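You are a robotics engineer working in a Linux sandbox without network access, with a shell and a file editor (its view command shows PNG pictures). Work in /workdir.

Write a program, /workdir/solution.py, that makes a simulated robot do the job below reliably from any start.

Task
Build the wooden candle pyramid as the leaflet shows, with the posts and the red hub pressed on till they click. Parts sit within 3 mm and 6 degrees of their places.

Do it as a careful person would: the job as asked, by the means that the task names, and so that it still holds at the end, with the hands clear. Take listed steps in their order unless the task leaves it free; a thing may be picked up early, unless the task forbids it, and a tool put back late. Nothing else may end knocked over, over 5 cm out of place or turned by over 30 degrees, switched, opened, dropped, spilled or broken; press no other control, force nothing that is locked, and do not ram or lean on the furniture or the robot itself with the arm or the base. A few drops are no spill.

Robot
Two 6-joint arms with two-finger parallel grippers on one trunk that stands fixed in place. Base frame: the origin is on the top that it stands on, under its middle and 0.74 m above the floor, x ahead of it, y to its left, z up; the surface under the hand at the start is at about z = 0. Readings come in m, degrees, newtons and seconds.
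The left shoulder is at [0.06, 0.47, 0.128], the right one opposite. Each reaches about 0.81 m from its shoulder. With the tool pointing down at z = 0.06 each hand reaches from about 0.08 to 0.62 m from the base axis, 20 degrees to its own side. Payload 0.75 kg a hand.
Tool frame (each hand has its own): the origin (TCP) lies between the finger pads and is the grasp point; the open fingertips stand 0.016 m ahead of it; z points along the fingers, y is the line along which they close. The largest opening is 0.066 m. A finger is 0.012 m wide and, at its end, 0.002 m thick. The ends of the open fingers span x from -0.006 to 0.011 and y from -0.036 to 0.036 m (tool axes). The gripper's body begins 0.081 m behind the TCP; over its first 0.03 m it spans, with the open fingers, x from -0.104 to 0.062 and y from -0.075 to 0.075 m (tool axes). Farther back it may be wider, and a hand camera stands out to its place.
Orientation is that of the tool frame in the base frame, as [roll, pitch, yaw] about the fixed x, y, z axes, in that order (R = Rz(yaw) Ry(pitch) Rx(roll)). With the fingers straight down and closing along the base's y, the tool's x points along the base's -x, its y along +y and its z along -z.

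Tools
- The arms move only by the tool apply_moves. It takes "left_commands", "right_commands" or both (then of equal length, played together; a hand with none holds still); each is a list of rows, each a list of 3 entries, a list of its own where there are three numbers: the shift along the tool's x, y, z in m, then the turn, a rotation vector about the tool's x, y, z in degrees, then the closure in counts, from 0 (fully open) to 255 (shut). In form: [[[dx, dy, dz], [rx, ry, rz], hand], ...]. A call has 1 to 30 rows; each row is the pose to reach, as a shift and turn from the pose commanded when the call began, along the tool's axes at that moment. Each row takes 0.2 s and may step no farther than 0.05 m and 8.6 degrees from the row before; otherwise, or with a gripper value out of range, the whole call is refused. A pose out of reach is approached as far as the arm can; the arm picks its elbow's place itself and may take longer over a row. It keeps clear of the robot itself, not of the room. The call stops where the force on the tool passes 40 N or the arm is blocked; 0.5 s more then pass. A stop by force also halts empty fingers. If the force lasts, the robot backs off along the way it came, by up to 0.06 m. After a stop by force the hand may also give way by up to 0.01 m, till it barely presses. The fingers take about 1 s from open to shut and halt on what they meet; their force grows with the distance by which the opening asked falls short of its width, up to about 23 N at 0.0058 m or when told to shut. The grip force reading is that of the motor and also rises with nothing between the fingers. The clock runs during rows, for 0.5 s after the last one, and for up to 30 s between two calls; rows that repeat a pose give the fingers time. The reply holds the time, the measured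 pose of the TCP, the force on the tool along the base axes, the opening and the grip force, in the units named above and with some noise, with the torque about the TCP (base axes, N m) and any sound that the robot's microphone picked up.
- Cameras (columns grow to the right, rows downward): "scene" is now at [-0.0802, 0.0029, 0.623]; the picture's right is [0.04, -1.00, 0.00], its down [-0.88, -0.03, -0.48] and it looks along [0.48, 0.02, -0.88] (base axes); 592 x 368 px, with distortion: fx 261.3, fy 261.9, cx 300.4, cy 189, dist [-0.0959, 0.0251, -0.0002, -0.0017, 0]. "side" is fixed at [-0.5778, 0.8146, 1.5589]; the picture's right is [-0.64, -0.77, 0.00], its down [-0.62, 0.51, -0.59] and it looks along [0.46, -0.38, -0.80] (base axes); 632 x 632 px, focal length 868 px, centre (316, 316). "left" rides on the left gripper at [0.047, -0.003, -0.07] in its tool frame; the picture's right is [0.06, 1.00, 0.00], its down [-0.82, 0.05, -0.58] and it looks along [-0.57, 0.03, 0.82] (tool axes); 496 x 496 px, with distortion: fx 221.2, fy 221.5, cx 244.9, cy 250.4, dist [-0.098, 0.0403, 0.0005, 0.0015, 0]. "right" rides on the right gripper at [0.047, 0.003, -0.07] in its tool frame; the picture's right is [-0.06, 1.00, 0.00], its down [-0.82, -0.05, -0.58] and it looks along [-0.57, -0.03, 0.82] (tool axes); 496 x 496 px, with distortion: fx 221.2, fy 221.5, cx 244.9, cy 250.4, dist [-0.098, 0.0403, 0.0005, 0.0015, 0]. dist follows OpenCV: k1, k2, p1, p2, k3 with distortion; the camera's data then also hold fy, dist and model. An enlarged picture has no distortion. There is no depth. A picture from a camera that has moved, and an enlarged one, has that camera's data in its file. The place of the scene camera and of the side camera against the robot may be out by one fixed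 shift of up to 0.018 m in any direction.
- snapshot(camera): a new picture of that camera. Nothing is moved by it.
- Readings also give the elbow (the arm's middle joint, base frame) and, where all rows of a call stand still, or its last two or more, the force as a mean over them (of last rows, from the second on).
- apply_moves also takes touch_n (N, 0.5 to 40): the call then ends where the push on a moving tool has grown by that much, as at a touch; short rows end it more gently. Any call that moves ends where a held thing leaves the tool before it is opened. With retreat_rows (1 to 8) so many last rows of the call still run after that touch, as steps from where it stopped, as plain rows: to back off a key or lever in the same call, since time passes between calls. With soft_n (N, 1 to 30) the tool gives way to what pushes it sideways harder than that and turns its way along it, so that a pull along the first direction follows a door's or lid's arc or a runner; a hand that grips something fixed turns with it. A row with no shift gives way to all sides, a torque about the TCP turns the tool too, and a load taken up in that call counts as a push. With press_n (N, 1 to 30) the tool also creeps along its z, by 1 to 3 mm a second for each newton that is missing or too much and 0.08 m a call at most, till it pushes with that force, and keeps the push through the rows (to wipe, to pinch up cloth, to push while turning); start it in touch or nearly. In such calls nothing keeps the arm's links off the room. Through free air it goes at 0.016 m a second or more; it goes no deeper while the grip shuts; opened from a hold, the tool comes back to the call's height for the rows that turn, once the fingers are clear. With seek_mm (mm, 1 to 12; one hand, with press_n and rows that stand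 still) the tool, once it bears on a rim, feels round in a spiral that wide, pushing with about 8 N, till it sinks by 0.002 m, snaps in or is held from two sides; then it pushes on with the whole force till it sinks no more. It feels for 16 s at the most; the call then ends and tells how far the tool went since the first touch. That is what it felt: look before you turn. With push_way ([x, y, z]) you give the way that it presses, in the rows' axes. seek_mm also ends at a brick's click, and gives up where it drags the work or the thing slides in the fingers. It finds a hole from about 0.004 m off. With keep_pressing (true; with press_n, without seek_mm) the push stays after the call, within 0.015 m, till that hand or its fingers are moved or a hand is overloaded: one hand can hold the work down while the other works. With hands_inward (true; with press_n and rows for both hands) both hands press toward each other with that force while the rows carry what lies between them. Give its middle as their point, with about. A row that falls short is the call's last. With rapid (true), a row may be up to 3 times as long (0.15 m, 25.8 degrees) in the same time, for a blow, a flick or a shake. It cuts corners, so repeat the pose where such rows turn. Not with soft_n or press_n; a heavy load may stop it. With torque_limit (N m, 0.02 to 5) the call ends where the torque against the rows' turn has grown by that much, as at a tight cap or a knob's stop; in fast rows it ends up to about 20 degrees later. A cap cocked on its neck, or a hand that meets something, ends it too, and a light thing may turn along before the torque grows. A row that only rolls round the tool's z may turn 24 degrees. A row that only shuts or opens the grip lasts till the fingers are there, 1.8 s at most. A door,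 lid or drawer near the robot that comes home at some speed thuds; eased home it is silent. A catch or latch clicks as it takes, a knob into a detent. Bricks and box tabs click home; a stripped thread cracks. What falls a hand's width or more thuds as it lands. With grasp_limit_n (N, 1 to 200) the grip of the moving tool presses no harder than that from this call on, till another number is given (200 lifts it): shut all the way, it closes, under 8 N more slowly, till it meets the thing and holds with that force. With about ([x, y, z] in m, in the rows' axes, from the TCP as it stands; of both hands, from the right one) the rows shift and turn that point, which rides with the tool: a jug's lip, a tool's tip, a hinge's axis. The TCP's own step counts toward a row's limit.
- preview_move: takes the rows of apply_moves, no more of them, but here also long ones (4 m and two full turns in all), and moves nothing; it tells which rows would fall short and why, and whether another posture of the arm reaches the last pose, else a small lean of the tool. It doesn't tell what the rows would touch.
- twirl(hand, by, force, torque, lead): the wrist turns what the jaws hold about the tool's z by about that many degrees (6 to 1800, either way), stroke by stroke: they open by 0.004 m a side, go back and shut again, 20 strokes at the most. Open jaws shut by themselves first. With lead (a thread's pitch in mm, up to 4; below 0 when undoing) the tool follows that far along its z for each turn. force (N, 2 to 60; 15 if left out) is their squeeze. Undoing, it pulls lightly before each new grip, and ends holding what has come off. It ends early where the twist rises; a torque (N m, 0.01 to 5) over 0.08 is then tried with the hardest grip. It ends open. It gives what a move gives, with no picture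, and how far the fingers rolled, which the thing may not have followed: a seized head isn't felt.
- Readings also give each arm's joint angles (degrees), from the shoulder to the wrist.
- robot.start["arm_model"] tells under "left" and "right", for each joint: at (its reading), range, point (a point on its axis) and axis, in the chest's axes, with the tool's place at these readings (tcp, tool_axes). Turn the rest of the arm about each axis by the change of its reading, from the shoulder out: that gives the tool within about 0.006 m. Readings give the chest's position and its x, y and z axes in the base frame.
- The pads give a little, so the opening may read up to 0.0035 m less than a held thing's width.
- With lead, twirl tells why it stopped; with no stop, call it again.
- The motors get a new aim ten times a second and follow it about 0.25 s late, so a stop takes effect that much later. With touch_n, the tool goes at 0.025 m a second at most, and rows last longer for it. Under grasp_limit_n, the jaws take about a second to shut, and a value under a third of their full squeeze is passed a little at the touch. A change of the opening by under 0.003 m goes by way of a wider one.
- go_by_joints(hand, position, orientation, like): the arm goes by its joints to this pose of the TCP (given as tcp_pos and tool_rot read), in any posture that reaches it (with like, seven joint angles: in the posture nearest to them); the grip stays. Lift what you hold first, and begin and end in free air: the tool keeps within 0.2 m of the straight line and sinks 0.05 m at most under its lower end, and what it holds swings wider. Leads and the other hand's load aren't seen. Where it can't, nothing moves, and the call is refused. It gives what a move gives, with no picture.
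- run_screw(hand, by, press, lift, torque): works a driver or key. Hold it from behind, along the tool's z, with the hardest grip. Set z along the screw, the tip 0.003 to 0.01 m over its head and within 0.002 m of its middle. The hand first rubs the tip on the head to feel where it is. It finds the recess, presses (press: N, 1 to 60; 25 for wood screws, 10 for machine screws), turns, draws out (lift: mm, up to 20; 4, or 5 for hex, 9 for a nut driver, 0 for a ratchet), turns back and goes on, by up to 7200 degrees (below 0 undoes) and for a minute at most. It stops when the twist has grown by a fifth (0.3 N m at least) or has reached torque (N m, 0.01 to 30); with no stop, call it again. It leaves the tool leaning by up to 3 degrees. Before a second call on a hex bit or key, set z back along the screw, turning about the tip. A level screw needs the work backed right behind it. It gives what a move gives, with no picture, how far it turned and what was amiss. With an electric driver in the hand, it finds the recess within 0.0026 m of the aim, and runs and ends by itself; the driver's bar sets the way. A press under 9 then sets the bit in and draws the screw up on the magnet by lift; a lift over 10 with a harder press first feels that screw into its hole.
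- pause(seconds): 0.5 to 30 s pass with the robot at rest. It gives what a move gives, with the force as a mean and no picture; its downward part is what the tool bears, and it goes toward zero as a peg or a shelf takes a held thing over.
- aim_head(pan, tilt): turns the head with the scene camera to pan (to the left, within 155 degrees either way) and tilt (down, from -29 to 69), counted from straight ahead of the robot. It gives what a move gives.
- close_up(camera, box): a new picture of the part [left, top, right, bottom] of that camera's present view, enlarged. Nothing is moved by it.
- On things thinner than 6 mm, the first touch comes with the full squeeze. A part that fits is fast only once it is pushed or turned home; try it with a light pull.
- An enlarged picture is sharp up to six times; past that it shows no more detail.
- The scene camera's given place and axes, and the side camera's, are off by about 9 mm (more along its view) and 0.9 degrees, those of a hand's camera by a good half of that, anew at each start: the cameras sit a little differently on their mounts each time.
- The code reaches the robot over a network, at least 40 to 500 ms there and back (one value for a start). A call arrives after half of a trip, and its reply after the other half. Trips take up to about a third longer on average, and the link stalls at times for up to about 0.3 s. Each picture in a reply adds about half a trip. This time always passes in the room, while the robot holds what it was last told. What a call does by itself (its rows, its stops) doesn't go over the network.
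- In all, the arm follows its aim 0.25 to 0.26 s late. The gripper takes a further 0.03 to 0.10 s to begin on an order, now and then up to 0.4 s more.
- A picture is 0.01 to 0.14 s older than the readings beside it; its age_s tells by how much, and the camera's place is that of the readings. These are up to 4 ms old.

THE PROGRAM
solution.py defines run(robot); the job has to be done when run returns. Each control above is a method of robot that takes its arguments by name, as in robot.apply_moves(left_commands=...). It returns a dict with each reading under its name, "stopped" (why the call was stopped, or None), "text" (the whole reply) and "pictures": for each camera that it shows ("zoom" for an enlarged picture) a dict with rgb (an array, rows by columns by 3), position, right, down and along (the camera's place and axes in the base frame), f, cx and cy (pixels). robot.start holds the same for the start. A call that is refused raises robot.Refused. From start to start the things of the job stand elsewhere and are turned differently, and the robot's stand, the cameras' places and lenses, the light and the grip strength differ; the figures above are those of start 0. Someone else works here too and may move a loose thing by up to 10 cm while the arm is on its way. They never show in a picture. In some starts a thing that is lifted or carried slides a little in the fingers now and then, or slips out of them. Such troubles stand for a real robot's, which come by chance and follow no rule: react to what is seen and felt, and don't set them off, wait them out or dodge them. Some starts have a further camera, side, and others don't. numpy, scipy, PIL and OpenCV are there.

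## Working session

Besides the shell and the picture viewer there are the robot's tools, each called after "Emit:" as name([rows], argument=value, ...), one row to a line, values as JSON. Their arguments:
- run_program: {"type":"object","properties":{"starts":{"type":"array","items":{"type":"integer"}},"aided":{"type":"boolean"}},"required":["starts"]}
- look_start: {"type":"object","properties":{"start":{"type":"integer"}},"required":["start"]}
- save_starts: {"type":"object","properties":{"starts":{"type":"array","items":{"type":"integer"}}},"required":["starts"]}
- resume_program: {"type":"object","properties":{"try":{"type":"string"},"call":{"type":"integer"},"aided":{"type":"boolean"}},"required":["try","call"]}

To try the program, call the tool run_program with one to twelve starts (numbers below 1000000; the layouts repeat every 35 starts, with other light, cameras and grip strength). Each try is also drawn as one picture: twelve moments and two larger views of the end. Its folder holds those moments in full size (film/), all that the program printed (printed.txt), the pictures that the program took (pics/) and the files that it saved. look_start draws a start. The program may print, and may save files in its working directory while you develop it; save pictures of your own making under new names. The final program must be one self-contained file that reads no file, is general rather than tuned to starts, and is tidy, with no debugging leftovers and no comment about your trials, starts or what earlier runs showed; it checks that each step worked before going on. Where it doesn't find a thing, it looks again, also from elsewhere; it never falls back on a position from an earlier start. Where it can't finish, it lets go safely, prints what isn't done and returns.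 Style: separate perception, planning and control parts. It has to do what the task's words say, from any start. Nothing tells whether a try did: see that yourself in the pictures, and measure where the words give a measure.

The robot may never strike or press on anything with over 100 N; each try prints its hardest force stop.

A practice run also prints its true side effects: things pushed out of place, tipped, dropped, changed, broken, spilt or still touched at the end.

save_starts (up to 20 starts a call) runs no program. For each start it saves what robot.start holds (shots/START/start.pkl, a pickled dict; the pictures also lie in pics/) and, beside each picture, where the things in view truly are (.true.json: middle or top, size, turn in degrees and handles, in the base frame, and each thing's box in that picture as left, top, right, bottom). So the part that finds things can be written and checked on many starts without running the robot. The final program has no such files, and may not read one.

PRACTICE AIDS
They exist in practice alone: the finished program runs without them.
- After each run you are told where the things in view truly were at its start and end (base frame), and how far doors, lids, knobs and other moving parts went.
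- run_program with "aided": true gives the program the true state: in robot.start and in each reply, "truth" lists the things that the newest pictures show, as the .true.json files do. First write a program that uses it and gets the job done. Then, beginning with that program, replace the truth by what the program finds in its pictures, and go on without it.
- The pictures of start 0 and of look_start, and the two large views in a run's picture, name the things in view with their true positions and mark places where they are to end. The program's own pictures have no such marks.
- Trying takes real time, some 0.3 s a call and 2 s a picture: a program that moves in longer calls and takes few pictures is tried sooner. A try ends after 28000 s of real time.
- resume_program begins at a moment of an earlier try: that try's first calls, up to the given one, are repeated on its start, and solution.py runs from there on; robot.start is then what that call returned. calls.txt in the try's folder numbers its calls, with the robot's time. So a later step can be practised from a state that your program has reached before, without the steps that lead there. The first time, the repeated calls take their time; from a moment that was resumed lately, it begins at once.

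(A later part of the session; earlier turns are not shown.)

```bash
cd /workdir && cp bak/solution_final_ctx9.py solution.py && md5sum solution.py && wc -l src/*.py && diff -r bak/src_ctx9 src
```

```text
ccdd73fb516bbe299f4fb7f56290060b  solution.py
   122 src/a_geometry.py
   149 src/b_solids.py
   200 src/c_parts.py
   207 src/d_vision.py
    72 src/e_arm.py
   218 src/f_belief.py
   205 src/g_eyes.py
   243 src/h_survey.py
   155 src/j_space.py
   384 src/k_plan.py
   198 src/m_control.py
   271 src/n_skills.py
   177 src/o_job.py
  2601 total
diff -r bak/src_ctx9/f_belief.py src/f_belief.py
64c64
<         belief.spread[self.slot, self.slot] = np.diag(np.square([0.8, 0.6, 0.8, 2.5, 1.5, 2.5]))
---
>         belief.spread[self.slot, self.slot] = np.diag(np.square([0.9, 0.6, 0.8, 3.2, 2, 3]))
diff -r bak/src_ctx9/g_eyes.py src/g_eyes.py
65c65,67
<         """The best fit near where the thing is believed to be after this change."""
---
>         """The best fit near where the thing is believed to be after this change.
> 
>         The base's round rim fits at any turn, so all turns within the doubt are tried for its cups and pegs."""
73a76,77
>         turns = np.outer(np.arange(2, min(4 * np.sqrt(spread[5, 5]), 13), 2), (-1, 1)).ravel() if body.kind is BASE else []
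>         best = max([best] + [Fit([sight], prior, spread, best.frame @ spin(turn)) for turn in turns], key=Fit.merit)
138a143,152
> 
>     def find_wrist(self, hand, body):
>         """Roughly sets the wrist's offsets from the sight of a known thing. They are too large for one step of the belief."""
>         view = self.frame(hand.camera, [body])
>         for _ in range(2):
>             fit = self.fit(hand.camera, view, body)
>             frame, spread, slopes = self.belief.between(hand.camera, body)
>             if fit.trusted():
>                 steps = self.belief.spread @ slopes.T @ np.linalg.solve(spread, difference(frame, fit.frame))
>                 hand.arm.correct(steps[hand.arm.slot] * (0, 0, 0, 1, 1, 1))
diff -r bak/src_ctx9/o_job.py src/o_job.py
36,40c36,41
<             for turn in (45, 0, -45):
<                 tool = self.planner.outlook(hand, base.world()[:3, 3], turn)
<                 if tool is not None:
<                     self.worker.go(hand, tool, 25)
<                     self.eyes.look(hand.camera, base)
---
>             outlooks = (self.planner.outlook(hand, base.world()[:3, 3], turn) for turn in (45, 0, -45))
>             for count, tool in enumerate(tool for tool in outlooks if tool is not None):
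>                 self.worker.go(hand, tool, 25)
>                 if count == 0:
>                     self.eyes.find_wrist(hand, base)
>                 self.eyes.look(hand.camera, base)
```

```bash
cd /workdir && cat src/g_eyes.py && cat src/f_belief.py
```

```text
# ======================================================================================
# Perception: taking pictures and measuring known things in them
# ======================================================================================

def camera_frame(picture):
    left, _, right = np.linalg.svd(np.c_[picture['right'], picture['down'], picture['along']])
    return pose(left @ right, 1000 * np.array(picture['position']))


class Camera(Body):
    def __init__(self, belief, name, picture):
        super().__init__(belief)
        self.name, self.palette = name, Palette(picture['rgb'], 3.5 if name in SIDES else 4.2)
        self.size = np.array(picture['rgb'].shape[1::-1])
        self.lens = np.array([[picture['f'], 0, picture['cx']], [0, picture.get('fy', picture['f']), picture['cy']], [0, 0, 1]])
        self.distortion = np.array(picture.get('dist', np.zeros(5)), float)

    def box_round(self, points, margin, zoom=6):
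        """The part of the picture, in its proportions, that shows these points of the world."""
        seen = carry(inverse(self.world()), points)
        seen = np.c_[np.clip(seen[:, :2] / seen[:, 2:].clip(10), -1.3, 1.3), np.ones(len(seen))]
        pixels = cv2.projectPoints(seen, np.zeros(3), np.zeros(3), self.lens, self.distortion)[0][:, 0]
        low, high = np.clip(pixels.min(0) - margin, 0, self.size), np.clip(pixels.max(0) + margin, 0, self.size)
        size = self.size * np.clip(((high - low) / self.size).max(), min(1 / zoom, 1), 1)
        corner = np.clip((low + high - size) / 2, 0, self.size - size)
        return [int(value) for value in (*corner, *(corner + size))]


class Eyes:
    """Measures things with the cameras and corrects the belief."""

    FINEST, CLEAR = 0.2, 0.72

    def __init__(self, rig, scene):
        self.rig, self.belief, self.scene = rig, rig.belief, scene

    def take(self, camera, box):
        picture = self.rig.call('close_up', camera=camera.name, box=box)['pictures']['zoom']
        if camera.name in self.rig.hands:
            self.rig.hands[camera.name].follow(camera_frame(picture) @ inverse(camera.link))
        else:
            camera.link = camera_frame(picture)
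        return View(picture, camera.palette)

    def frame(self, camera, bodies, slack=0):
        """A close-up of these things, with room for the doubt about them."""
        points = np.vstack([carry(body.world(), body.kind.cloud) for body in bodies])
        zoom = 6
        for body in bodies:
            frame, spread, _ = self.belief.between(camera, body)
            scale = norm(carry(frame, body.kind.solid.bounds()[0])) / camera.lens[0, 0]
            slack = max(slack, 2.5 * np.sqrt(np.diag(spread)[:3].max()) / scale)
            zoom = min(zoom, scale / self.FINEST)
        return self.take(camera, camera.box_round(points, 8 + slack, zoom))

    def others(self, camera, *without):
        """All else that may show or hide something, in the camera's frame."""
        hand, eye = self.rig.hands.get(camera.name), inverse(camera.world())
        shapes = self.scene.shapes(hand, *without) + (hand.shapes()[:1] if hand else [])
        return [(solid, eye @ frame) for solid, frame in shapes]

    def fit(self, camera, view, body, change=np.eye(4)):
        """The best fit near where the thing is believed to be after this change.

        The base's round rim fits at any turn, so all turns within the doubt are tried for its cups and pegs."""
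        prior, spread, _ = self.belief.between(camera, body)
        steps = adjoint(inverse(change))
        prior, spread = prior @ change, steps @ spread @ steps.T + Belief.MODEL_ERROR
        sight = (view, body.kind.solid, self.others(camera, body))
        best = Fit([sight], prior, spread)
        start = best_shift(sight, prior, spread)
        if norm(start[:3, 3] - best.frame[:3, 3]) > 1.5:
            best = max(best, Fit([sight], prior, spread, start), key=Fit.merit)
        turns = np.outer(np.arange(2, min(4 * np.sqrt(spread[5, 5]), 13), 2), (-1, 1)).ravel() if body.kind is BASE else []
        best = max([best] + [Fit([sight], prior, spread, best.frame @ spin(turn)) for turn in turns], key=Fit.merit)
        best.change = change
        return best

    def measure(self, camera, view, body, changes=(np.eye(4),)):
        """Fits the thing near where it is believed to be, or may have slid. Gives the fit; None if it is not there."""
        fit = max((self.fit(camera, view, body, change) for change in changes), key=Fit.merit)
        if fit.support < self.CLEAR and body.slack is not None:
            firm = self.belief.spread.copy()
            body.loosen(*body.slack)
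            loose = max((self.fit(camera, view, body, change) for change in changes), key=Fit.merit)
            if loose.trusted() and loose.support > fit.support + 0.1:
                fit = loose
            else:
                self.belief.spread = firm
        if not fit.trusted():
            return None
        body.change(fit.change)
        self.belief.learn(camera, body, fit.frame, fit.information, fit.pull)
        return fit

    def look(self, camera, body):
        """Takes a picture of a thing and measures it; if it rides round on another, that one first."""
        if not self.scene.rides(body):
            return self.measure(camera, self.frame(camera, [body]), body)
        self.scene.right_rotor()
        view = self.frame(camera, [body, body.parent])
        self.measure_turning(camera, view, body.parent)
        return self.measure(camera, view, body)

    def glance(self, camera, bodies):
        """Takes in what one picture shows clearly of these things."""
        view = self.frame(camera, bodies)
        for body in bodies:
            fit = self.fit(camera, view, body)
            if fit.trusted() and fit.support > self.CLEAR:
                self.belief.learn(camera, body, fit.frame, fit.information, fit.pull)

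    def measure_turning(self, camera, view, body):
        """Measures a thing that may have turned about its axis by any angle."""
        prior, frame = self.belief.between(camera, body)[0], self.fit(camera, view, body).frame
        missed = [thing.kind for thing in self.scene.lost() if body.parent]
        seats = [seat for seat in self.scene.seats
                 if seat.parent is body and seat.kind in RIDERS and (seat.part or seat.kind in missed)]
        dial = Dial(view, body.kind, frame @ spin(-difference(prior, frame)[5]), self.others(camera, *self.scene.family(body)))
        angle, lead = dial.read(seats)
        body.change(spin(angle))
        body.loosen((0.1, 0.1, 0.1, 0.2, 0.2, 3 if lead > 20 else 10))
        return self.measure(camera, view, body)

    def find_mount(self, hand):
        """Finds where the camera sits on the hand from the fingers, seen at two openings."""
        sights = []
        for gap in (26, 56):
            hand.set_gap(gap)
            view = self.take(hand.camera, [int(side) for side in hand.camera.size.take([0, 1, 0, 1]) * (0.22, 0.2, 0.78, 0.76)])
            sights.append((view, make_fingers(hand.gap, False), ()))
        prior = start = inverse(hand.camera.link)
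        for reach, step, width in ((18, 2, 6), (2, 0.5, 3)):
            offsets = grid(*[np.arange(-reach, reach + step, step)] * 3)
            scores = sum(Outline(view, solid, start).scan(offsets, width) for view, solid, _ in sights)
            start = moved(start, offsets[scores.argmax()])
        fit = Fit(sights, prior, np.diag(np.square([7, 7, 7, 0.6, 0.6, 0.6])), start)
        if fit.support > 0.45:
            hand.camera.put(hand, prior @ inverse(fit.frame), (0.15, 0.15, 0.2, 0.1, 0.1, 0.1))
        return fit.support > 0.45

    def find_wrist(self, hand, body):
        """Roughly sets the wrist's offsets from the sight of a known thing. They are too large for one step of the belief."""
        view = self.frame(hand.camera, [body])
        for _ in range(2):
            fit = self.fit(hand.camera, view, body)
            frame, spread, slopes = self.belief.between(hand.camera, body)
            if fit.trusted():
                steps = self.belief.spread @ slopes.T @ np.linalg.solve(spread, difference(frame, fit.frame))
                hand.arm.correct(steps[hand.arm.slot] * (0, 0, 0, 1, 1, 1))


class Dial:
    """Finds how far a thing has turned about its axis, by drawing it at every angle and comparing the colours.

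    Evidence is the area, in square mm, by which a drawing agrees better with the picture."""

    ANGLES = np.arange(0, 360, 3)

    def __init__(self, view, kind, frame, others):
        self.view, self.kind, self.frame, self.others = view, kind, frame, others

    def evidence(self, kind, local, angles, backdrop):
        """For each angle: what is gained by drawing a thing at this place, turned so, over the backdrop."""
        view, points = self.view, carry(local, kind.cloud)
        middle = Z * (points[:, 2].min() + points[:, 2].max()) / 2
        radius, middle = np.linalg.norm(points - middle, axis=1).max(), carry(self.frame, middle)
        stride = max(1.0, view.focal / norm(middle) * min(radius / 50, 2))
        pixels = grid(*(np.arange(2, size - 2, stride) for size in view.size))
        pixels = pixels[np.linalg.norm(np.cross(view.rays(pixels), middle), axis=1) < radius]
        rays = view.rays(pixels)
        depth, stuff = cast_all(backdrop, rays)[:2]
        before, gains = view.like(stuff, pixels), []
        for angle in angles:
            far, material = cast_all([(kind.solid, self.frame @ spin(angle) @ local)], rays)[:2]
            gains.append((view.like(material, pixels) - before)[far < depth].sum())
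        return np.array(gains) * (stride * norm(middle) / view.focal) ** 2

    def read(self, seats):
        """The likeliest angle, given that these seats are or may be filled, and its lead over the average."""
        scores = self.evidence(self.kind, np.eye(4), self.ANGLES[self.ANGLES < self.kind.period], self.others)
        scores = np.resize(scores, len(self.ANGLES))
        if seats:
            local = spin(-yaw_of(seats[0].frame)) @ seats[0].frame
            rider = self.evidence(seats[0].kind, local, self.ANGLES, self.others + [(self.kind.solid, self.frame)])
            for seat in seats:
                scores += np.roll(rider.clip(-100 if seat.part else 0), -round(yaw_of(seat.frame) / 3))
        best = (scores - 0.3 * np.abs(wrap(self.ANGLES))).argmax()
        return wrap(self.ANGLES[best]), scores[best] - scores.mean()


def best_shift(sight, frame, spread):
    """The frame, shifted within its doubt to where the colours along the outline agree best."""
    view, solid, others = sight
    outline = Outline(view, solid, frame, others)
    sizes, axes = np.linalg.eigh(frame[:3, :3] @ spread[:3, :3] @ frame[:3, :3].T)
    middle, radius = solid.bounds()
    middle = carry(frame, middle)
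    across = np.maximum(np.linalg.norm(np.cross(axes.T, unit(middle)), axis=1), radius / norm(middle))
    stride = max(1.5 * outline.scale, (np.sqrt(sizes.clip(0)) * across).max() / 6)
    counts = (3 * np.sqrt(sizes.clip(0)) * across / stride).astype(int)
    offsets = grid(*(np.arange(-count, count + 1) for count in counts)) * (stride / across) @ axes.T
    return moved(frame, offsets[outline.scan(offsets, max(2, stride / outline.scale)).argmax()])


# ======================================================================================
# Perception: one joint belief about where the hands, the cameras and the things are
# ======================================================================================

class Body:
    """Anything with a pose. Its uncertain frame follows a known link from its parent."""

    def __init__(self, belief, kind=None):
        self.belief, self.kind = belief, kind
        self.parent, self.link, self.frame, self.slack = None, np.eye(4), np.eye(4), None
        self.slot = belief.enrol(self)

    def world(self):
        local = self.link @ self.frame
        return local if self.parent is None else self.parent.world() @ local

    def slopes(self):
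        """The step, in its own axes, that each unknown of the belief gives this body."""
        result = np.zeros((6, len(self.belief.spread)))
        if self.parent is not None:
            result = adjoint(inverse(self.link @ self.frame)) @ self.parent.slopes()
        result[:, self.slot] += np.eye(6)
        return result

    def correct(self, step):
        self.frame = nudge(self.frame, step)

    def put(self, parent, frame, doubt, about=None):
        """Forgets what was known and sets the body anew."""
        self.parent, self.frame = parent, frame
        self.belief.spread[self.slot, :] = self.belief.spread[:, self.slot] = 0
        self.loosen(doubt, about)
        return self

    def change(self, by):
        """Moves the body by a known shift and turn in its own axes."""
        steps, spread = adjoint(inverse(by)), self.belief.spread
        self.frame = self.frame @ by
        spread[self.slot, :] = steps @ spread[self.slot, :]
        spread[:, self.slot] = spread[:, self.slot] @ steps.T

    def loosen(self, doubt, about=None):
        """Adds doubt: shifts and turns in the frame `about`, by default the parent's axes at the body."""
        about = shift(*self.frame[:3, 3]) if about is None else about
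        steps = adjoint(inverse(self.frame) @ about) * doubt
        self.belief.spread[self.slot, self.slot] += steps @ steps.T

    def fade(self, keep, doubt):
        """Lets a passing error die away and a new one of the same size take its place."""
        self.frame = nudge(np.eye(4), keep * difference(np.eye(4), self.frame))
        self.belief.spread[self.slot, :] *= keep
        self.belief.spread[:, self.slot] *= keep
        self.belief.spread[self.slot, self.slot] += (1 - keep ** 2) * np.diag(np.square(doubt))


class Linkage(Body):
    """An arm's end. Its unknowns are the offsets of the joints from their readings."""

    def __init__(self, belief, kinematics):
        super().__init__(belief)
        self.kinematics, self.joints, self.offsets = kinematics, np.zeros(6), np.zeros(6)
        belief.spread[self.slot, self.slot] = np.diag(np.square([0.9, 0.6, 0.8, 3.2, 2, 3]))

    def world(self):
        return self.kinematics.forward(self.joints + self.offsets)

    def slopes(self):
        result = np.zeros((6, len(self.belief.spread)))
        result[:, self.slot] = self.kinematics.jacobian(self.joints + self.offsets)
        return result

    def correct(self, step):
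        self.offsets = self.offsets + step


class Belief:
    """A Kalman filter with six unknowns for each body."""

    MODEL_ERROR = np.diag(np.square([0.12, 0.12, 0.12, 0.12, 0.12, 0.12]))

    def __init__(self):
        self.bodies, self.spread = [], np.zeros((0, 0))

    def enrol(self, body):
        self.bodies.append(body)
        self.spread = np.pad(self.spread, (0, 6))
        return slice(len(self.spread) - 6, len(self.spread))

    def between(self, viewer, body):
        """The body's frame in the viewer's, its covariance, and its slopes."""
        frame = inverse(viewer.world()) @ body.world()
        slopes = body.slopes() - adjoint(inverse(frame)) @ viewer.slopes()
        return frame, slopes @ self.spread @ slopes.T, slopes

    def learn(self, viewer, body, seen, information, pull=np.zeros(6)):
        """Takes in a measurement: the body's frame as seen, and how firmly each step of it is held."""
        frame, spread, slopes = self.between(viewer, body)
        temper = np.linalg.inv(np.eye(6) + information @ self.MODEL_ERROR)
        information = temper @ information
        pull = temper @ pull + information @ difference(frame, seen)
        gain = self.spread @ slopes.T @ np.linalg.inv(np.eye(6) + information @ spread)
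        for other, step in zip(self.bodies, (gain @ pull).reshape(-1, 6)):
            other.correct(step)
        self.spread = self.spread - gain @ information @ slopes @ self.spread
        self.spread = (self.spread + self.spread.T) / 2


class Seat:
    """A place in the pyramid for one part."""

    def __init__(self, kind, parent, frame):
        self.kind, self.parent, self.frame = kind, parent, frame
        self.part, self.clicked = None, False

    def world(self):
        return self.parent.world() @ self.frame

    def nearest(self, frame):
        """Of the frames in which a part fills this seat, the one nearest to the given frame."""
        yaw = yaw_of(inverse(self.world()) @ frame)
        return self.world() @ spin(yaw - wrap(yaw, self.kind.period) if self.kind.period >= 180 else yaw)

    def takes(self, frame):
        """Whether a part at this frame sits in it."""
        step = difference(self.nearest(frame), frame)
        return norm(step[:3]) < 3 and norm(step[3:]) < 9

    def holds(self, part):
        """Whether this part is home in it."""
        return part.kind is self.kind and self.takes(part.world()) and (self.clicked or self.kind not in (POST, HUB))


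class Scene:
    """The kit, those of its things whose places are known, and what stands round them."""

    def __init__(self, rig):
        self.hands = rig.hands
        self.kit = [Body(rig.belief, kind) for kind in KINDS for _ in range(kind.count)]
        self.seats = [Seat(kind, self.one(parent), frame) for kind, parent, frames in STEPS for frame in frames]
        self.found, self.room, self.table = set(), [], None

    def known(self, thing):
        return thing in self.found and (thing.parent not in self.kit or self.known(thing.parent))

    @property
    def things(self):
        return [thing for thing in self.kit if self.known(thing)]

    def all(self, kind):
        return [thing for thing in self.things if thing.kind is kind]

    def one(self, kind):
        return next(thing for thing in self.kit if thing.kind is kind)

    def lost(self):
        return [thing for thing in self.kit if thing not in self.found]

    def loose(self, kind=None):
        return [thing for thing in self.things if thing.parent is None and kind in (None, thing.kind)]

    def free(self, kind=None):
        return [seat for seat in self.seats if seat.part is None and kind in (None, seat.kind)]

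    def rides(self, thing):
        """Whether it goes round with the rotor."""
        return thing.kind in RIDERS and thing.parent in self.kit

    def family(self, body):
        """The thing and all that is fitted to it."""
        return [body] + [member for thing in self.things if thing.parent is body for member in self.family(thing)]

    def pyramid(self):
        return [member for base in self.all(BASE) for member in self.family(base)]

    def seat_of(self, part):
        """The free seat in which the part is home, if any."""
        return next((seat for seat in self.free(part.kind) if seat.parent in self.pyramid() and seat.holds(part)), None)

    def settle(self, part, doubt):
        """Notes where a part has come to rest: home in a seat, or loose."""
        frame = part.world()
        for seat in self.seats:
            seat.part = None if seat.part is part else seat.part
        seat = self.seat_of(part)
        if seat:
            seat.part = part.put(seat.parent, inverse(seat.parent.world()) @ frame, doubt)
        elif part.parent is not None:
            part.put(None, frame, doubt)
        part.slack = ((3, 3, 4, 5, 5, 8) if seat else (6, 6, 3, 7, 7, 10), None)
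        return seat

    def right_rotor(self):
        """Left alone, the turntable rights itself on its pin; only its angle stays."""
        seat = self.seats[0]
        if seat.part:
            seat.part.put(seat.parent, seat.frame @ spin(yaw_of(seat.part.frame)), (0.35, 0.35, 0.25, 0.25, 0.25, 2))
            seat.part.slack = ((0.5, 0.5, 1.5, 4, 4, 8), None)

    def forget(self, thing):
        self.found.discard(thing)
        for seat in self.seats:
            seat.part = None if seat.part is thing else seat.part

    def is_on_table(self, point):
        return np.minimum(point - self.table[0], self.table[1] - point)[:2].min() > 35

    def shapes(self, *without):
        """The solids and frames of all but these things and hands."""
        shapes = [(thing.kind.solid, thing.world()) for thing in self.things if thing not in without]
        arms = [shape for hand in self.hands.values() if hand not in without for shape in hand.shapes()]
        return shapes + arms + [(STAND, np.eye(4))] + self.room

    def clearance(self, kind, frame, *without):
        """How far a thing put there would be from all else; below 0 it would overlap."""
        points = carry(frame, kind.cloud[::len(kind.cloud) // 200 + 1])
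        return min(solid.distance(carry(inverse(other), points)).min() for solid, other in self.shapes(*without))
```

```bash
cd /workdir && cat src/d_vision.py && cat src/o_job.py && cat dev/cal.py dev/calall.sh
```

```text
# ======================================================================================
# Perception: pictures, and fitting a solid's outline to them
# ======================================================================================

def ramp(value, width):
    return 0.5 + 0.5 * np.tanh(value / (2 * width))


class Palette:
    """One camera's colour cast, taken from the green of the table, and how dim white may look in it."""

    def __init__(self, rgb, dimmest):
        self.cast, self.dimmest = np.array([-0.17, -0.2], np.float32), dimmest
        for _ in range(3):
            red, blue, light = self.tones(rgb[::3, ::3])
            green = (red < 0.09) & (np.abs(blue) < 0.14) & (light > 3.8)
            if green.mean() > 0.03:
                self.cast += [np.median(red[green]), np.median(blue[green])]

    def tones(self, rgb):
        logs = np.log(rgb.astype(np.float32) + 6)
        return logs[..., 0] - logs[..., 1] - self.cast[0], logs[..., 2] - logs[..., 1] - self.cast[1], logs.max(-1)

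    def likeness(self, rgb):
        """For each material, how much each pixel looks like it (0 to 1)."""
        rgb = cv2.GaussianBlur(rgb, (0, 0), 0.6)
        red, blue, light = self.tones(rgb)
        glare, burnt = ramp(light - 5.5, 0.02), ramp(rgb[..., 1] - np.float32(240), 4)
        grey = ramp(red - 0.1, 0.02) * ramp(0.38 - red, 0.03) * ramp(blue + 0.07, 0.03)
        pit = ramp(cv2.morphologyEx(light, cv2.MORPH_BLACKHAT, np.ones((41, 41))) - 0.55, 0.06)
        looks = np.empty((11,) + red.shape, np.float32)
        looks[TABLE] = ramp(0.12 - red, 0.02) * ramp(blue + 0.25, 0.04) * (1 - glare)
        looks[WOOD] = (ramp(red - 0.23 + 0.15 * glare + 0.3 * burnt, 0.03) * ramp(0.72 - red, 0.04)
                       * ramp(0.02 + 0.15 * burnt - blue, 0.03) * ramp(blue + 0.62, 0.05))
        looks[RED] = ramp(red - 0.63, 0.05) * ramp(blue + 0.25, 0.05)
        looks[WHITE] = looks[PAPER] = np.maximum(grey, glare * ramp(blue + 0.07, 0.03)) * ramp(light - self.dimmest, 0.1)
        looks[BLACK] = looks[GRIPPER] = ramp(4.35 - light, 0.1) * ramp(0.5 - red, 0.05) * ramp(red - 0.07, 0.03)
        looks[BRASS] = ramp(red - 0.05, 0.05) * ramp(-0.5 - blue + 0.3 * glare, 0.06)
        looks[STEEL] = ramp(red - 0.04, 0.03) * ramp(0.4 - red, 0.03) * ramp(blue + 0.15, 0.04)
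        looks[HOLE] = np.max([ramp(4.1 - light, 0.1), pit, 0.4 * looks[RED]], axis=0)
        looks[BROWN] = ramp(red - 0.4, 0.03) * ramp(0.72 - red, 0.04) * ramp(blue + 0.24, 0.03)
        return looks


class View:
    """An undistorted picture. Points are given in the camera's frame."""

    def __init__(self, picture, palette):
        self.focal, self.centre = picture['f'], np.array([picture['cx'], picture['cy']])
        self.rgb = picture['rgb']
        if 'dist' in picture:
            lens = np.array([[self.focal, 0, self.centre[0]], [0, picture['fy'], self.centre[1]], [0, 0, 1]])
            plain = np.array([[self.focal, 0, self.centre[0]], [0, self.focal, self.centre[1]], [0, 0, 1]])
            self.rgb = cv2.undistort(self.rgb, lens, np.array(picture['dist']), None, plain)
        self.size = np.array(self.rgb.shape[1::-1])
        self.colour = cv2.cvtColor(self.rgb.astype(np.float32) / 255, cv2.COLOR_RGB2Lab)
        self.looks = palette.likeness(self.rgb)

    def project(self, points):
        return points[..., :2] / np.maximum(points[..., 2:], 1e-3) * self.focal + self.centre

    def rays(self, pixels):
        return unit(np.c_[(pixels - self.centre) / self.focal, np.ones(len(pixels))])

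    def holds(self, pixels, margin=3):
        return ((pixels >= margin) & (pixels < self.size - 1 - margin)).all(-1)

    def like(self, material, pixels):
        column, row = np.moveaxis(np.clip(np.rint(pixels), 0, self.size - 1).astype(int), -1, 0)
        return self.looks[material, row, column]


def cast_all(bodies, rays):
    """Distance, material, normal and index of the first of the (solid, frame) pairs on each ray."""
    count = len(rays)
    far, material, normal, which = np.full(count, np.inf), np.full(count, TABLE), np.zeros((count, 3)), np.full(count, -1)
    for index, (solid, frame) in enumerate(bodies):
        middle, radius = solid.bounds()
        middle = carry(frame, middle)
        near = np.flatnonzero(middle @ middle - np.maximum(rays @ middle, 0) ** 2 < radius ** 2)
        if len(near):
            reach, stuff, facing = solid.cast(inverse(frame)[:3, 3], rays[near] @ frame[:3, :3])
            first = reach < far[near]
            near = near[first]
            far[near], material[near], normal[near], which[near] = reach[first], stuff[first], facing[first], index
    return far, material, normal, which


class Outline:
    """Points on the visible edges of a solid in one view, with the material on either side."""

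    def __init__(self, view, solid, frame, others=(), count=260):
        self.view = view
        eye = inverse(frame)[:3, 3]
        scale = norm(carry(frame, solid.bounds()[0])) / view.focal
        points, tangents = solid.contours(eye, max(2.5 * scale, solid.bounds()[1] / 45))
        keep = view.holds(view.project(carry(frame, points)))
        points, tangents = points[keep], tangents[keep]
        keep = solid.cast(eye, unit(points - eye))[0] > np.linalg.norm(points - eye, axis=1) - 0.6
        points, tangents = points[keep], tangents[keep]
        seen = carry(frame, points)
        pixels = view.project(seen)
        along = unit(view.project(carry(frame, points + 0.1 * tangents)) - pixels)
        normals = np.c_[-along[:, 1], along[:, 0]]
        bodies = [(solid, frame), *others]
        back, front = (cast_all(bodies, view.rays(pixels + side * normals)) for side in (-0.8, 0.8))
        distance = np.linalg.norm(seen, axis=1)
        hidden = np.zeros(len(points), bool)
        for side in (-3, 3) if len(others) else ():
            far, material = cast_all(others, view.rays(pixels + side * normals))[:2]
            hidden |= (far < distance - 1.5) | ((material == GRIPPER) & (far < distance + 12))
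        with np.errstate(invalid='ignore'):
            step = np.abs(back[0] - front[0]) > 5
        crease = (back[2] * front[2]).sum(1) < 0.45
        shows = (back[1] != front[1]) | ((step | crease) & (back[1] != GRIPPER))
        keep = np.flatnonzero(shows & ~hidden & ((back[3] == 0) | (front[3] == 0)))
        keep = keep[np.linspace(0, len(keep) - 1, min(count, len(keep))).astype(int)]
        self.points, self.pixels, self.normals = points[keep], pixels[keep], normals[keep]
        self.sides = np.c_[back[1][keep], front[1][keep]]
        self.own = np.c_[back[3][keep] == 0, front[3][keep] == 0]
        self.plain = self.sides[:, 0] == self.sides[:, 1]
        self.frame, self.scale = frame, scale

    def search(self, reach, choices=4):
        """Finds the likeliest picture edges across each point."""
        view, steps = self.view, np.arange(-reach - 3, reach + 4)
        line = self.pixels[:, None] + self.normals[:, None] * steps[:, None]
        along = np.c_[self.normals[:, 1], -self.normals[:, 0]][:, None]
        colour = sum(cv2.remap(view.colour, (line + along * aside).astype(np.float32), None, cv2.INTER_LINEAR,
                               borderMode=cv2.BORDER_REPLICATE) for aside in (-1.5, 0, 1.5)) / 3
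        slope = np.linalg.norm((colour[:, 2:] - colour[:, :-2]) * (0.6, 1, 1), axis=2)
        before, peak, after = slope[:, 1:-3], slope[:, 2:-2], slope[:, 3:-1]
        offset = steps[3:-3] + np.clip(0.5 * (before - after) / np.minimum(before - 2 * peak + after, -1e-6), -0.5, 0.5)
        score = ((peak >= before) & (peak > after) & (peak > 1.2)) * peak / (peak + 4)
        length = 2 * reach + 1
        for side, starts in enumerate(((0, 1, 2), (4, 5, 6))):
            mine, theirs = (view.like(self.sides[:, k, None], line) for k in (side, 1 - side))
            near = np.max([mine[:, k:k + length] for k in starts], axis=0)
            alien = 1 - np.min([theirs[:, k:k + length] for k in starts], axis=0)
            score = score * np.where(self.own[:, side, None], 0.1 + 0.9 * near, 0.15 + 0.85 * np.maximum(near, 0.6 * alien))
        lighter = colour[:, 5:-1, 0] - colour[:, 1:-5, 0]
        gloomy = np.isin(self.sides, (HOLE, BLACK, GRIPPER)).astype(int)
        score = score * np.where(lighter * (gloomy[:, :1] - gloomy[:, 1:]) < 0, 0.2, 1)
        score = score * np.where(self.plain, 0.5, 1)[:, None]
        best = np.argsort(-score / (1 + (offset / reach) ** 2), axis=1)[:, :choices]
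        self.offsets, self.scores = np.take_along_axis(offset, best, 1), np.take_along_axis(score, best, 1)
        return self

    def misses(self, frame, blur):
        """Each point's distance from its best edge, that edge's score, and how a step moves the point."""
        seen = carry(frame, self.points)
        gaps = self.offsets - ((self.view.project(seen) - self.pixels) * self.normals).sum(1)[:, None]
        best = (self.scores / (1 + (gaps / blur) ** 2)).argmax(1)[:, None]
        gain = self.view.focal / seen[:, 2:]
        push = (gain * np.c_[self.normals, -(self.normals * seen[:, :2]).sum(1) / seen[:, 2]]) @ frame[:3, :3]
        return (np.take_along_axis(gaps, best, 1)[:, 0], np.take_along_axis(self.scores, best, 1)[:, 0],
                np.c_[push, np.radians(np.cross(self.points, push))])

    def scan(self, offsets, width):
        """How well the colours on both sides of the outline agree with each shift (camera frame)."""
        use = np.flatnonzero(~self.plain)
        use = use[::max(1, len(use) // 70)]
        if len(use) < 6:
            return np.zeros(len(offsets))
        pixels = self.view.project(carry(self.frame, self.points[use]) + offsets[:, None])
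        agree = 1
        for side, sign in enumerate((-1, 1)):
            probe = pixels + sign * width * self.normals[use]
            mine, theirs = (self.view.like(self.sides[use, k], probe) for k in (side, 1 - side))
            agree = agree * np.where(self.own[use, side], mine, np.maximum(mine, 0.6 * (1 - theirs)))
        return (agree * self.view.holds(pixels)).mean(1)


class Fit:
    """A solid's frame in the camera, refined on its edges from a start and a Gaussian prior."""

    ROUNDS = ((12, (8, 5, 3)), (6, (3, 2, 1.5)), (3, (1.2, 0.9, 0.9)))

    def __init__(self, sights, prior, spread, start=None, rounds=ROUNDS):
        self.frame = prior if start is None else start
        self.support, self.count, self.surprise = 0.0, 0, 0.0
        stiffness = np.linalg.inv(spread)
        for reach, blurs in rounds:
            outlines = [Outline(view, solid, self.frame, others) for view, solid, others in sights]
            self.outlines = outlines = [line.search(reach) for line in outlines if len(line.points) >= 8]
            if not outlines:
                self.support = 0.0
                return
            for blur in blurs:
                gap, score, slopes = map(np.concatenate, zip(*(line.misses(self.frame, blur) for line in outlines)))
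                weight = score / (1 + (gap / blur) ** 2) ** 2 * min(1, 30 / len(gap))
                self.information, pull = slopes.T @ (slopes * weight[:, None]), slopes.T @ (weight * gap)
                step = np.linalg.solve(self.information + stiffness, pull + stiffness @ difference(self.frame, prior))
                self.frame, self.pull = nudge(self.frame, step), pull - self.information @ step
        worth = np.where(np.concatenate([line.plain for line in outlines]), 0.3, 1)
        found = np.minimum(score / worth.clip(0.5) / 0.35, 1) / (1 + (gap / 1.3) ** 4)
        self.support, self.count = float(found @ worth / worth.sum()), float(worth.sum())
        step = difference(prior, self.frame)
        self.surprise = float(np.sqrt(step @ stiffness @ step))

    def merit(self):
        return self.support * self.count / (self.count + 10) - 0.002 * self.surprise ** 2

    def trusted(self):
        return self.support > 0.5 and self.count >= 14 and self.surprise < 7


# ======================================================================================
# The job
# ======================================================================================

class Job:
    """Works through the leaflet, always from what is known now, and looks again after every setback."""

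    MOST_MOVES, MOST_SETBACKS, MOST_STALLS, TILT = 160, 40, 4, 63

    def __init__(self, robot):
        self.rig = Rig(robot)
        self.scene = Scene(self.rig)
        self.eyes, self.planner = Eyes(self.rig, self.scene), Planner(self.scene)
        self.survey = Survey(self.rig, self.scene, self.eyes)
        self.worker = Worker(self.rig, self.scene, self.eyes, self.survey, self.planner)
        self.hands = list(self.rig.hands.values())
        self.move, self.intent, self.sought = None, None, set()
        self.setbacks, self.fumbles, self.stalls, self.upset, self.done = 0, 0, 0, False, False

    # ---- Knowing where everything is

    def prepare(self):
        """Clears the view, finds everything, and brings the hands' cameras and the head's into agreement."""
        for hand in self.hands:
            hand.travel([hand.parking])
        self.rig.call('aim_head', pan=0, tilt=self.TILT)
        self.survey.map_table(self.survey.overview(self.rig.head))
        self.find_lost()
        base = self.scene.one(BASE)
        if not self.scene.known(base):
            raise Setback('the base is nowhere to be seen')
        for hand in self.hands:
            self.eyes.find_mount(hand)
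            outlooks = (self.planner.outlook(hand, base.world()[:3, 3], turn) for turn in (45, 0, -45))
            for count, tool in enumerate(tool for tool in outlooks if tool is not None):
                self.worker.go(hand, tool, 25)
                if count == 0:
                    self.eyes.find_wrist(hand, base)
                self.eyes.look(hand.camera, base)
            self.worker.park(hand)
        self.survey.map_table(self.survey.overview(self.rig.head))

    def find_lost(self):
        """Looks with the head: into the seats, straight ahead, and if need be to both sides."""
        self.survey.search_seats(self.rig.head)
        if not self.survey.sweep(self.rig.head, self.survey.overview(self.rig.head)):
            for pan in (35, -35):
                self.rig.call('aim_head', pan=pan, tilt=self.TILT)
                if self.survey.sweep(self.rig.head, self.survey.overview(self.rig.head)):
                    break
            self.rig.call('aim_head', pan=0, tilt=self.TILT)
        self.sought = set(self.scene.lost())

    def look_about(self, kind):
        """Looks with the hands till a part of this kind is found: where it was, behind the pyramid, and all over."""
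        low, high = self.scene.table
        points = [part.world()[:3, 3] for part in self.scene.loose(kind)]
        for part in self.scene.loose(kind):
            self.scene.forget(part)
        points += [base.world()[:3, 3] + X * 60 for base in self.scene.all(BASE)]
        points += list(low + (high - low) * grid((0.65, 0.3), (0.2, 0.5, 0.8), [0]))
        for hand in sorted(self.hands, key=lambda hand: norm(hand.kinematics.shoulder - points[0])):
            for point in points:
                wanted = self.scene.free(kind) and not self.scene.loose(kind)
                tool = self.planner.outlook(hand, point, 0) if wanted else None
                if tool is not None:
                    self.worker.go(hand, tool, 25)
                    self.survey.search_seats(hand.camera)
                    self.survey.search(hand.camera, self.survey.overview(hand.camera))
            self.worker.park(hand)

    def take_stock(self, kind, thorough):
        """Checks that all is where it was, and looks for what is not."""
        doubts = self.survey.doubts() + (self.scene.loose(kind) if thorough else [])
        if doubts or thorough or set(self.scene.lost()) - self.sought:
            self.worker.park(*self.hands)
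            self.survey.recheck(doubts)
            if self.scene.lost():
                self.find_lost()
        self.sought &= set(self.scene.lost())
        if not self.scene.all(BASE):
            self.stall('the base is nowhere to be seen')

    # ---- Building

    def kind_due(self):
        return (self.scene.free() or self.scene.seats[::-1])[0].kind

    def stall(self, reason):
        self.stalls += 1
        raise Setback(reason)

    def take_next(self):
        if not self.scene.free():
            self.worker.park(*self.hands)
        self.take_stock(self.kind_due(), self.stalls > 0)
        if self.scene.free() and (self.stalls == 2 or not self.scene.loose(self.kind_due())):
            self.look_about(self.kind_due())
        self.done, kind = not self.scene.free(), self.kind_due()
        if self.done:
            return
        self.planner.leeway = 1.5 * self.stalls
        self.move = move = self.planner.next_move(kind)
        if move is None:
            self.stall(f'no {kind.name} can be brought to its place')
        self.worker.park(*(hand for hand in self.hands if hand is not move.hand))
        self.fumbles, self.stalls, self.intent = 0, 0, (move.hand, move.part.world() @ move.hold)
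        if move.part.parent is None:
            self.worker.pick(move)
        else:
            self.worker.crank(move)

    def put_load(self, hand):
        if self.fumbles == 2 or not self.scene.all(BASE):
            self.take_stock(hand.load.kind, True)
        fitting = hand.load.kind is self.kind_due() and not self.move.grip.spare and self.fumbles < 4
        place = self.planner.seat_for(hand) if fitting else None
        if place:
            self.intent = (hand, place[1] @ inverse(hand.load.frame))
            self.worker.fit(hand, *place)
        else:
            self.put_aside(hand)

    def put_aside(self, hand):
        spot = self.planner.spot_for(hand, None if self.fumbles else self.move.spot)
        if spot is None:
            self.stall(f'there is no place to put the {hand.load.kind.name}')
        self.intent = (hand, spot @ inverse(hand.load.frame))
        self.worker.set_down(hand, spot)

    def advance(self):
        loaded = [hand for hand in self.hands if hand.load]
        if loaded:
            self.put_load(loaded[0])
        else:
            self.take_next()

    def retire(self):
        """Leaves both hands empty and clear."""
        for hand in self.hands:
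            if hand.load:
                self.put_aside(hand)
        self.worker.park(*self.hands)

    def attempt(self, action):
        """Runs the action, after backing off from the last setback; tells whether it went as planned.

        A picture from which nothing can be worked out counts as a setback too."""
        self.intent = None
        try:
            for hand in self.hands if self.upset else ():
                self.worker.back_off(hand)
            self.upset = False
            action()
        except (Setback, ValueError) as setback:
            print(f'Setback: {setback}')
            self.setbacks, self.fumbles, self.upset = self.setbacks + 1, self.fumbles + 1, True
            if self.intent:
                self.planner.taboos[self.intent[0]].append(self.intent[1])
        return not self.upset

    def run(self):
        if any(self.attempt(self.prepare) for _ in range(3)):
            for _ in range(self.MOST_MOVES):
                if self.done or self.setbacks >= self.MOST_SETBACKS or self.stalls >= self.MOST_STALLS:
                    break
                self.attempt(self.advance)
        clear = any(self.attempt(self.retire) for _ in range(5))
        missing = collections.Counter(seat.kind.name for seat in self.scene.seats if not (seat.part and seat.holds(seat.part)))
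        undone = [f'fitting {count} x {name}' for name, count in missing.items()] + ['clearing the hands'] * (not clear)
        print('Not done: ' + ', '.join(undone) if undone else 'The pyramid is built.')


def run(robot):
    Job(robot).run()
import sys, glob, json, pickle, re, time, os
src = os.environ.get('SRC', 'src')
exec(''.join(open(f).read() for f in sorted(glob.glob(f'/workdir/{src}/*.py'))))
exec(os.environ.get('PATCH', ''))
np.set_printoptions(precision=1, suppress=True, linewidth=220)
def load(j):
    d = json.load(open(j)); d['rgb'] = cv2.imread(j[:-4] + 'png')[:, :, ::-1].copy(); return d
class Fake:
    Refused = KeyError
    def close_up(self, **k): return dict(text='', pictures=dict(zoom=load(self.js.pop(0))))
def ishead(j):
    m = json.load(open(j)); return m['position'][2] > 0.6 and m['position'][0] < 0
def replay(run):
    n = int(run.split('start')[1]); robot = Fake(); robot.start = pickle.load(open(f'shots/{n}/start.pkl', 'rb'))
    job = Job(robot); eyes, head, base = job.eyes, job.rig.head, job.scene.one(BASE); B = job.rig.belief
    Hand.set_gap = lambda self, gap: robot.start.update({f'{self.name}_finger_gap': (gap - 0.1) / 1000})
    for h in job.hands: h.arm.joints = h.parking
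    robot.js = js = sorted(glob.glob(f'runs/{run}/pics/0[0-9][0-9]_zoom.json')); kinds = [ishead(j) for j in js]
    first = kinds.index(False); hs = js[first:kinds.index(True, first)]
    cache = f'/tmp/cal_{run}.pkl'
    if not os.path.exists(cache):
        job.survey.map_table(job.survey.overview(head)); job.survey.search(head, job.survey.overview(head))
        pickle.dump((B.spread, [(b.frame, b.link, b.slack, b in job.scene.found) for b in B.bodies]), open(cache, 'wb'))
    spread, states = pickle.load(open(cache, 'rb')); k = job.rig.head.parent.slot.start; B.spread[k:, k:] = spread[k:, k:]
    for b, s in zip(B.bodies, states):
        b.frame, b.link, b.slack = s[:3]
        if s[3]: job.scene.found.add(b)
    for h in job.hands: h.arm.joints = h.parking
    ys = [json.load(open(j))['position'] for j in hs]; split = next(k for k in range(2, len(hs)) if norm(np.subtract(ys[k], ys[k + 1])) < 0.003)
    out = []; t = 0; low = []
    for hand, robot.js in zip(job.hands, (hs[:split], hs[split:])):
        eyes.find_mount(hand)
        if hasattr(eyes, 'find_wrist'):
            if run < '038': robot.js.insert(0, robot.js[0])
            eyes.find_wrist(hand, base)
        for k in range(len(robot.js)):
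            view = eyes.take(hand.camera, None); t0 = time.process_time()
            f = eyes.measure(hand.camera, view, base); out.append(f'{f.support:.2f}/{f.surprise:.1f}' if f else 'FAIL'); t += time.process_time() - t0; low.append(f.support if f else 0)
            if os.environ.get('DRAW') and f:
                im = view.rgb.copy()
                for p in Outline(view, BASE.solid, f.frame, eyes.others(hand.camera, base), count=400).pixels: cv2.circle(im, tuple(np.round(p * 16).astype(int)), 10, (0, 255, 255), -1, cv2.LINE_AA, 4)
                cv2.imwrite(f'/tmp/cal_{n}_{hand.name[0]}{k}.png', im[:, :, ::-1])
        hand.arm.joints = hand.parking
    tr = [t for t in json.load(open(f'shots/{n}/pics/000_scene.true.json'))['things'] if 'base' in t['name']][0]
    err = np.r_[base.world()[:2, 3] - np.array(tr['centre'][:2]) * 1000, wrap(yaw_of(base.world()) - tr['yaw'], 180)]
    print(n, *out, err, *(h.arm.offsets[3:] for h in job.hands), f'{t:.1f}s', flush=True)
    return np.r_[np.mean(low), np.abs(err)]
ALL = [d.split('/')[1] for d in sorted(glob.glob('runs/03[456]_*'))]
if __name__ == '__main__':
    r = np.array([replay(run) for run in sys.argv[1:] or ALL]); print('mean', r.mean(0).round(3).tolist())
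export OMP_NUM_THREADS=1; cd /workdir; A=$(ls -d runs/03[456]_* | sed 's/runs.//'); (python dev/cal.py $(echo "$A" | head -18) > /tmp/a.txt & python dev/cal.py $(echo "$A" | tail -18) > /tmp/b.txt; wait); cat /tmp/a.txt /tmp/b.txt
```

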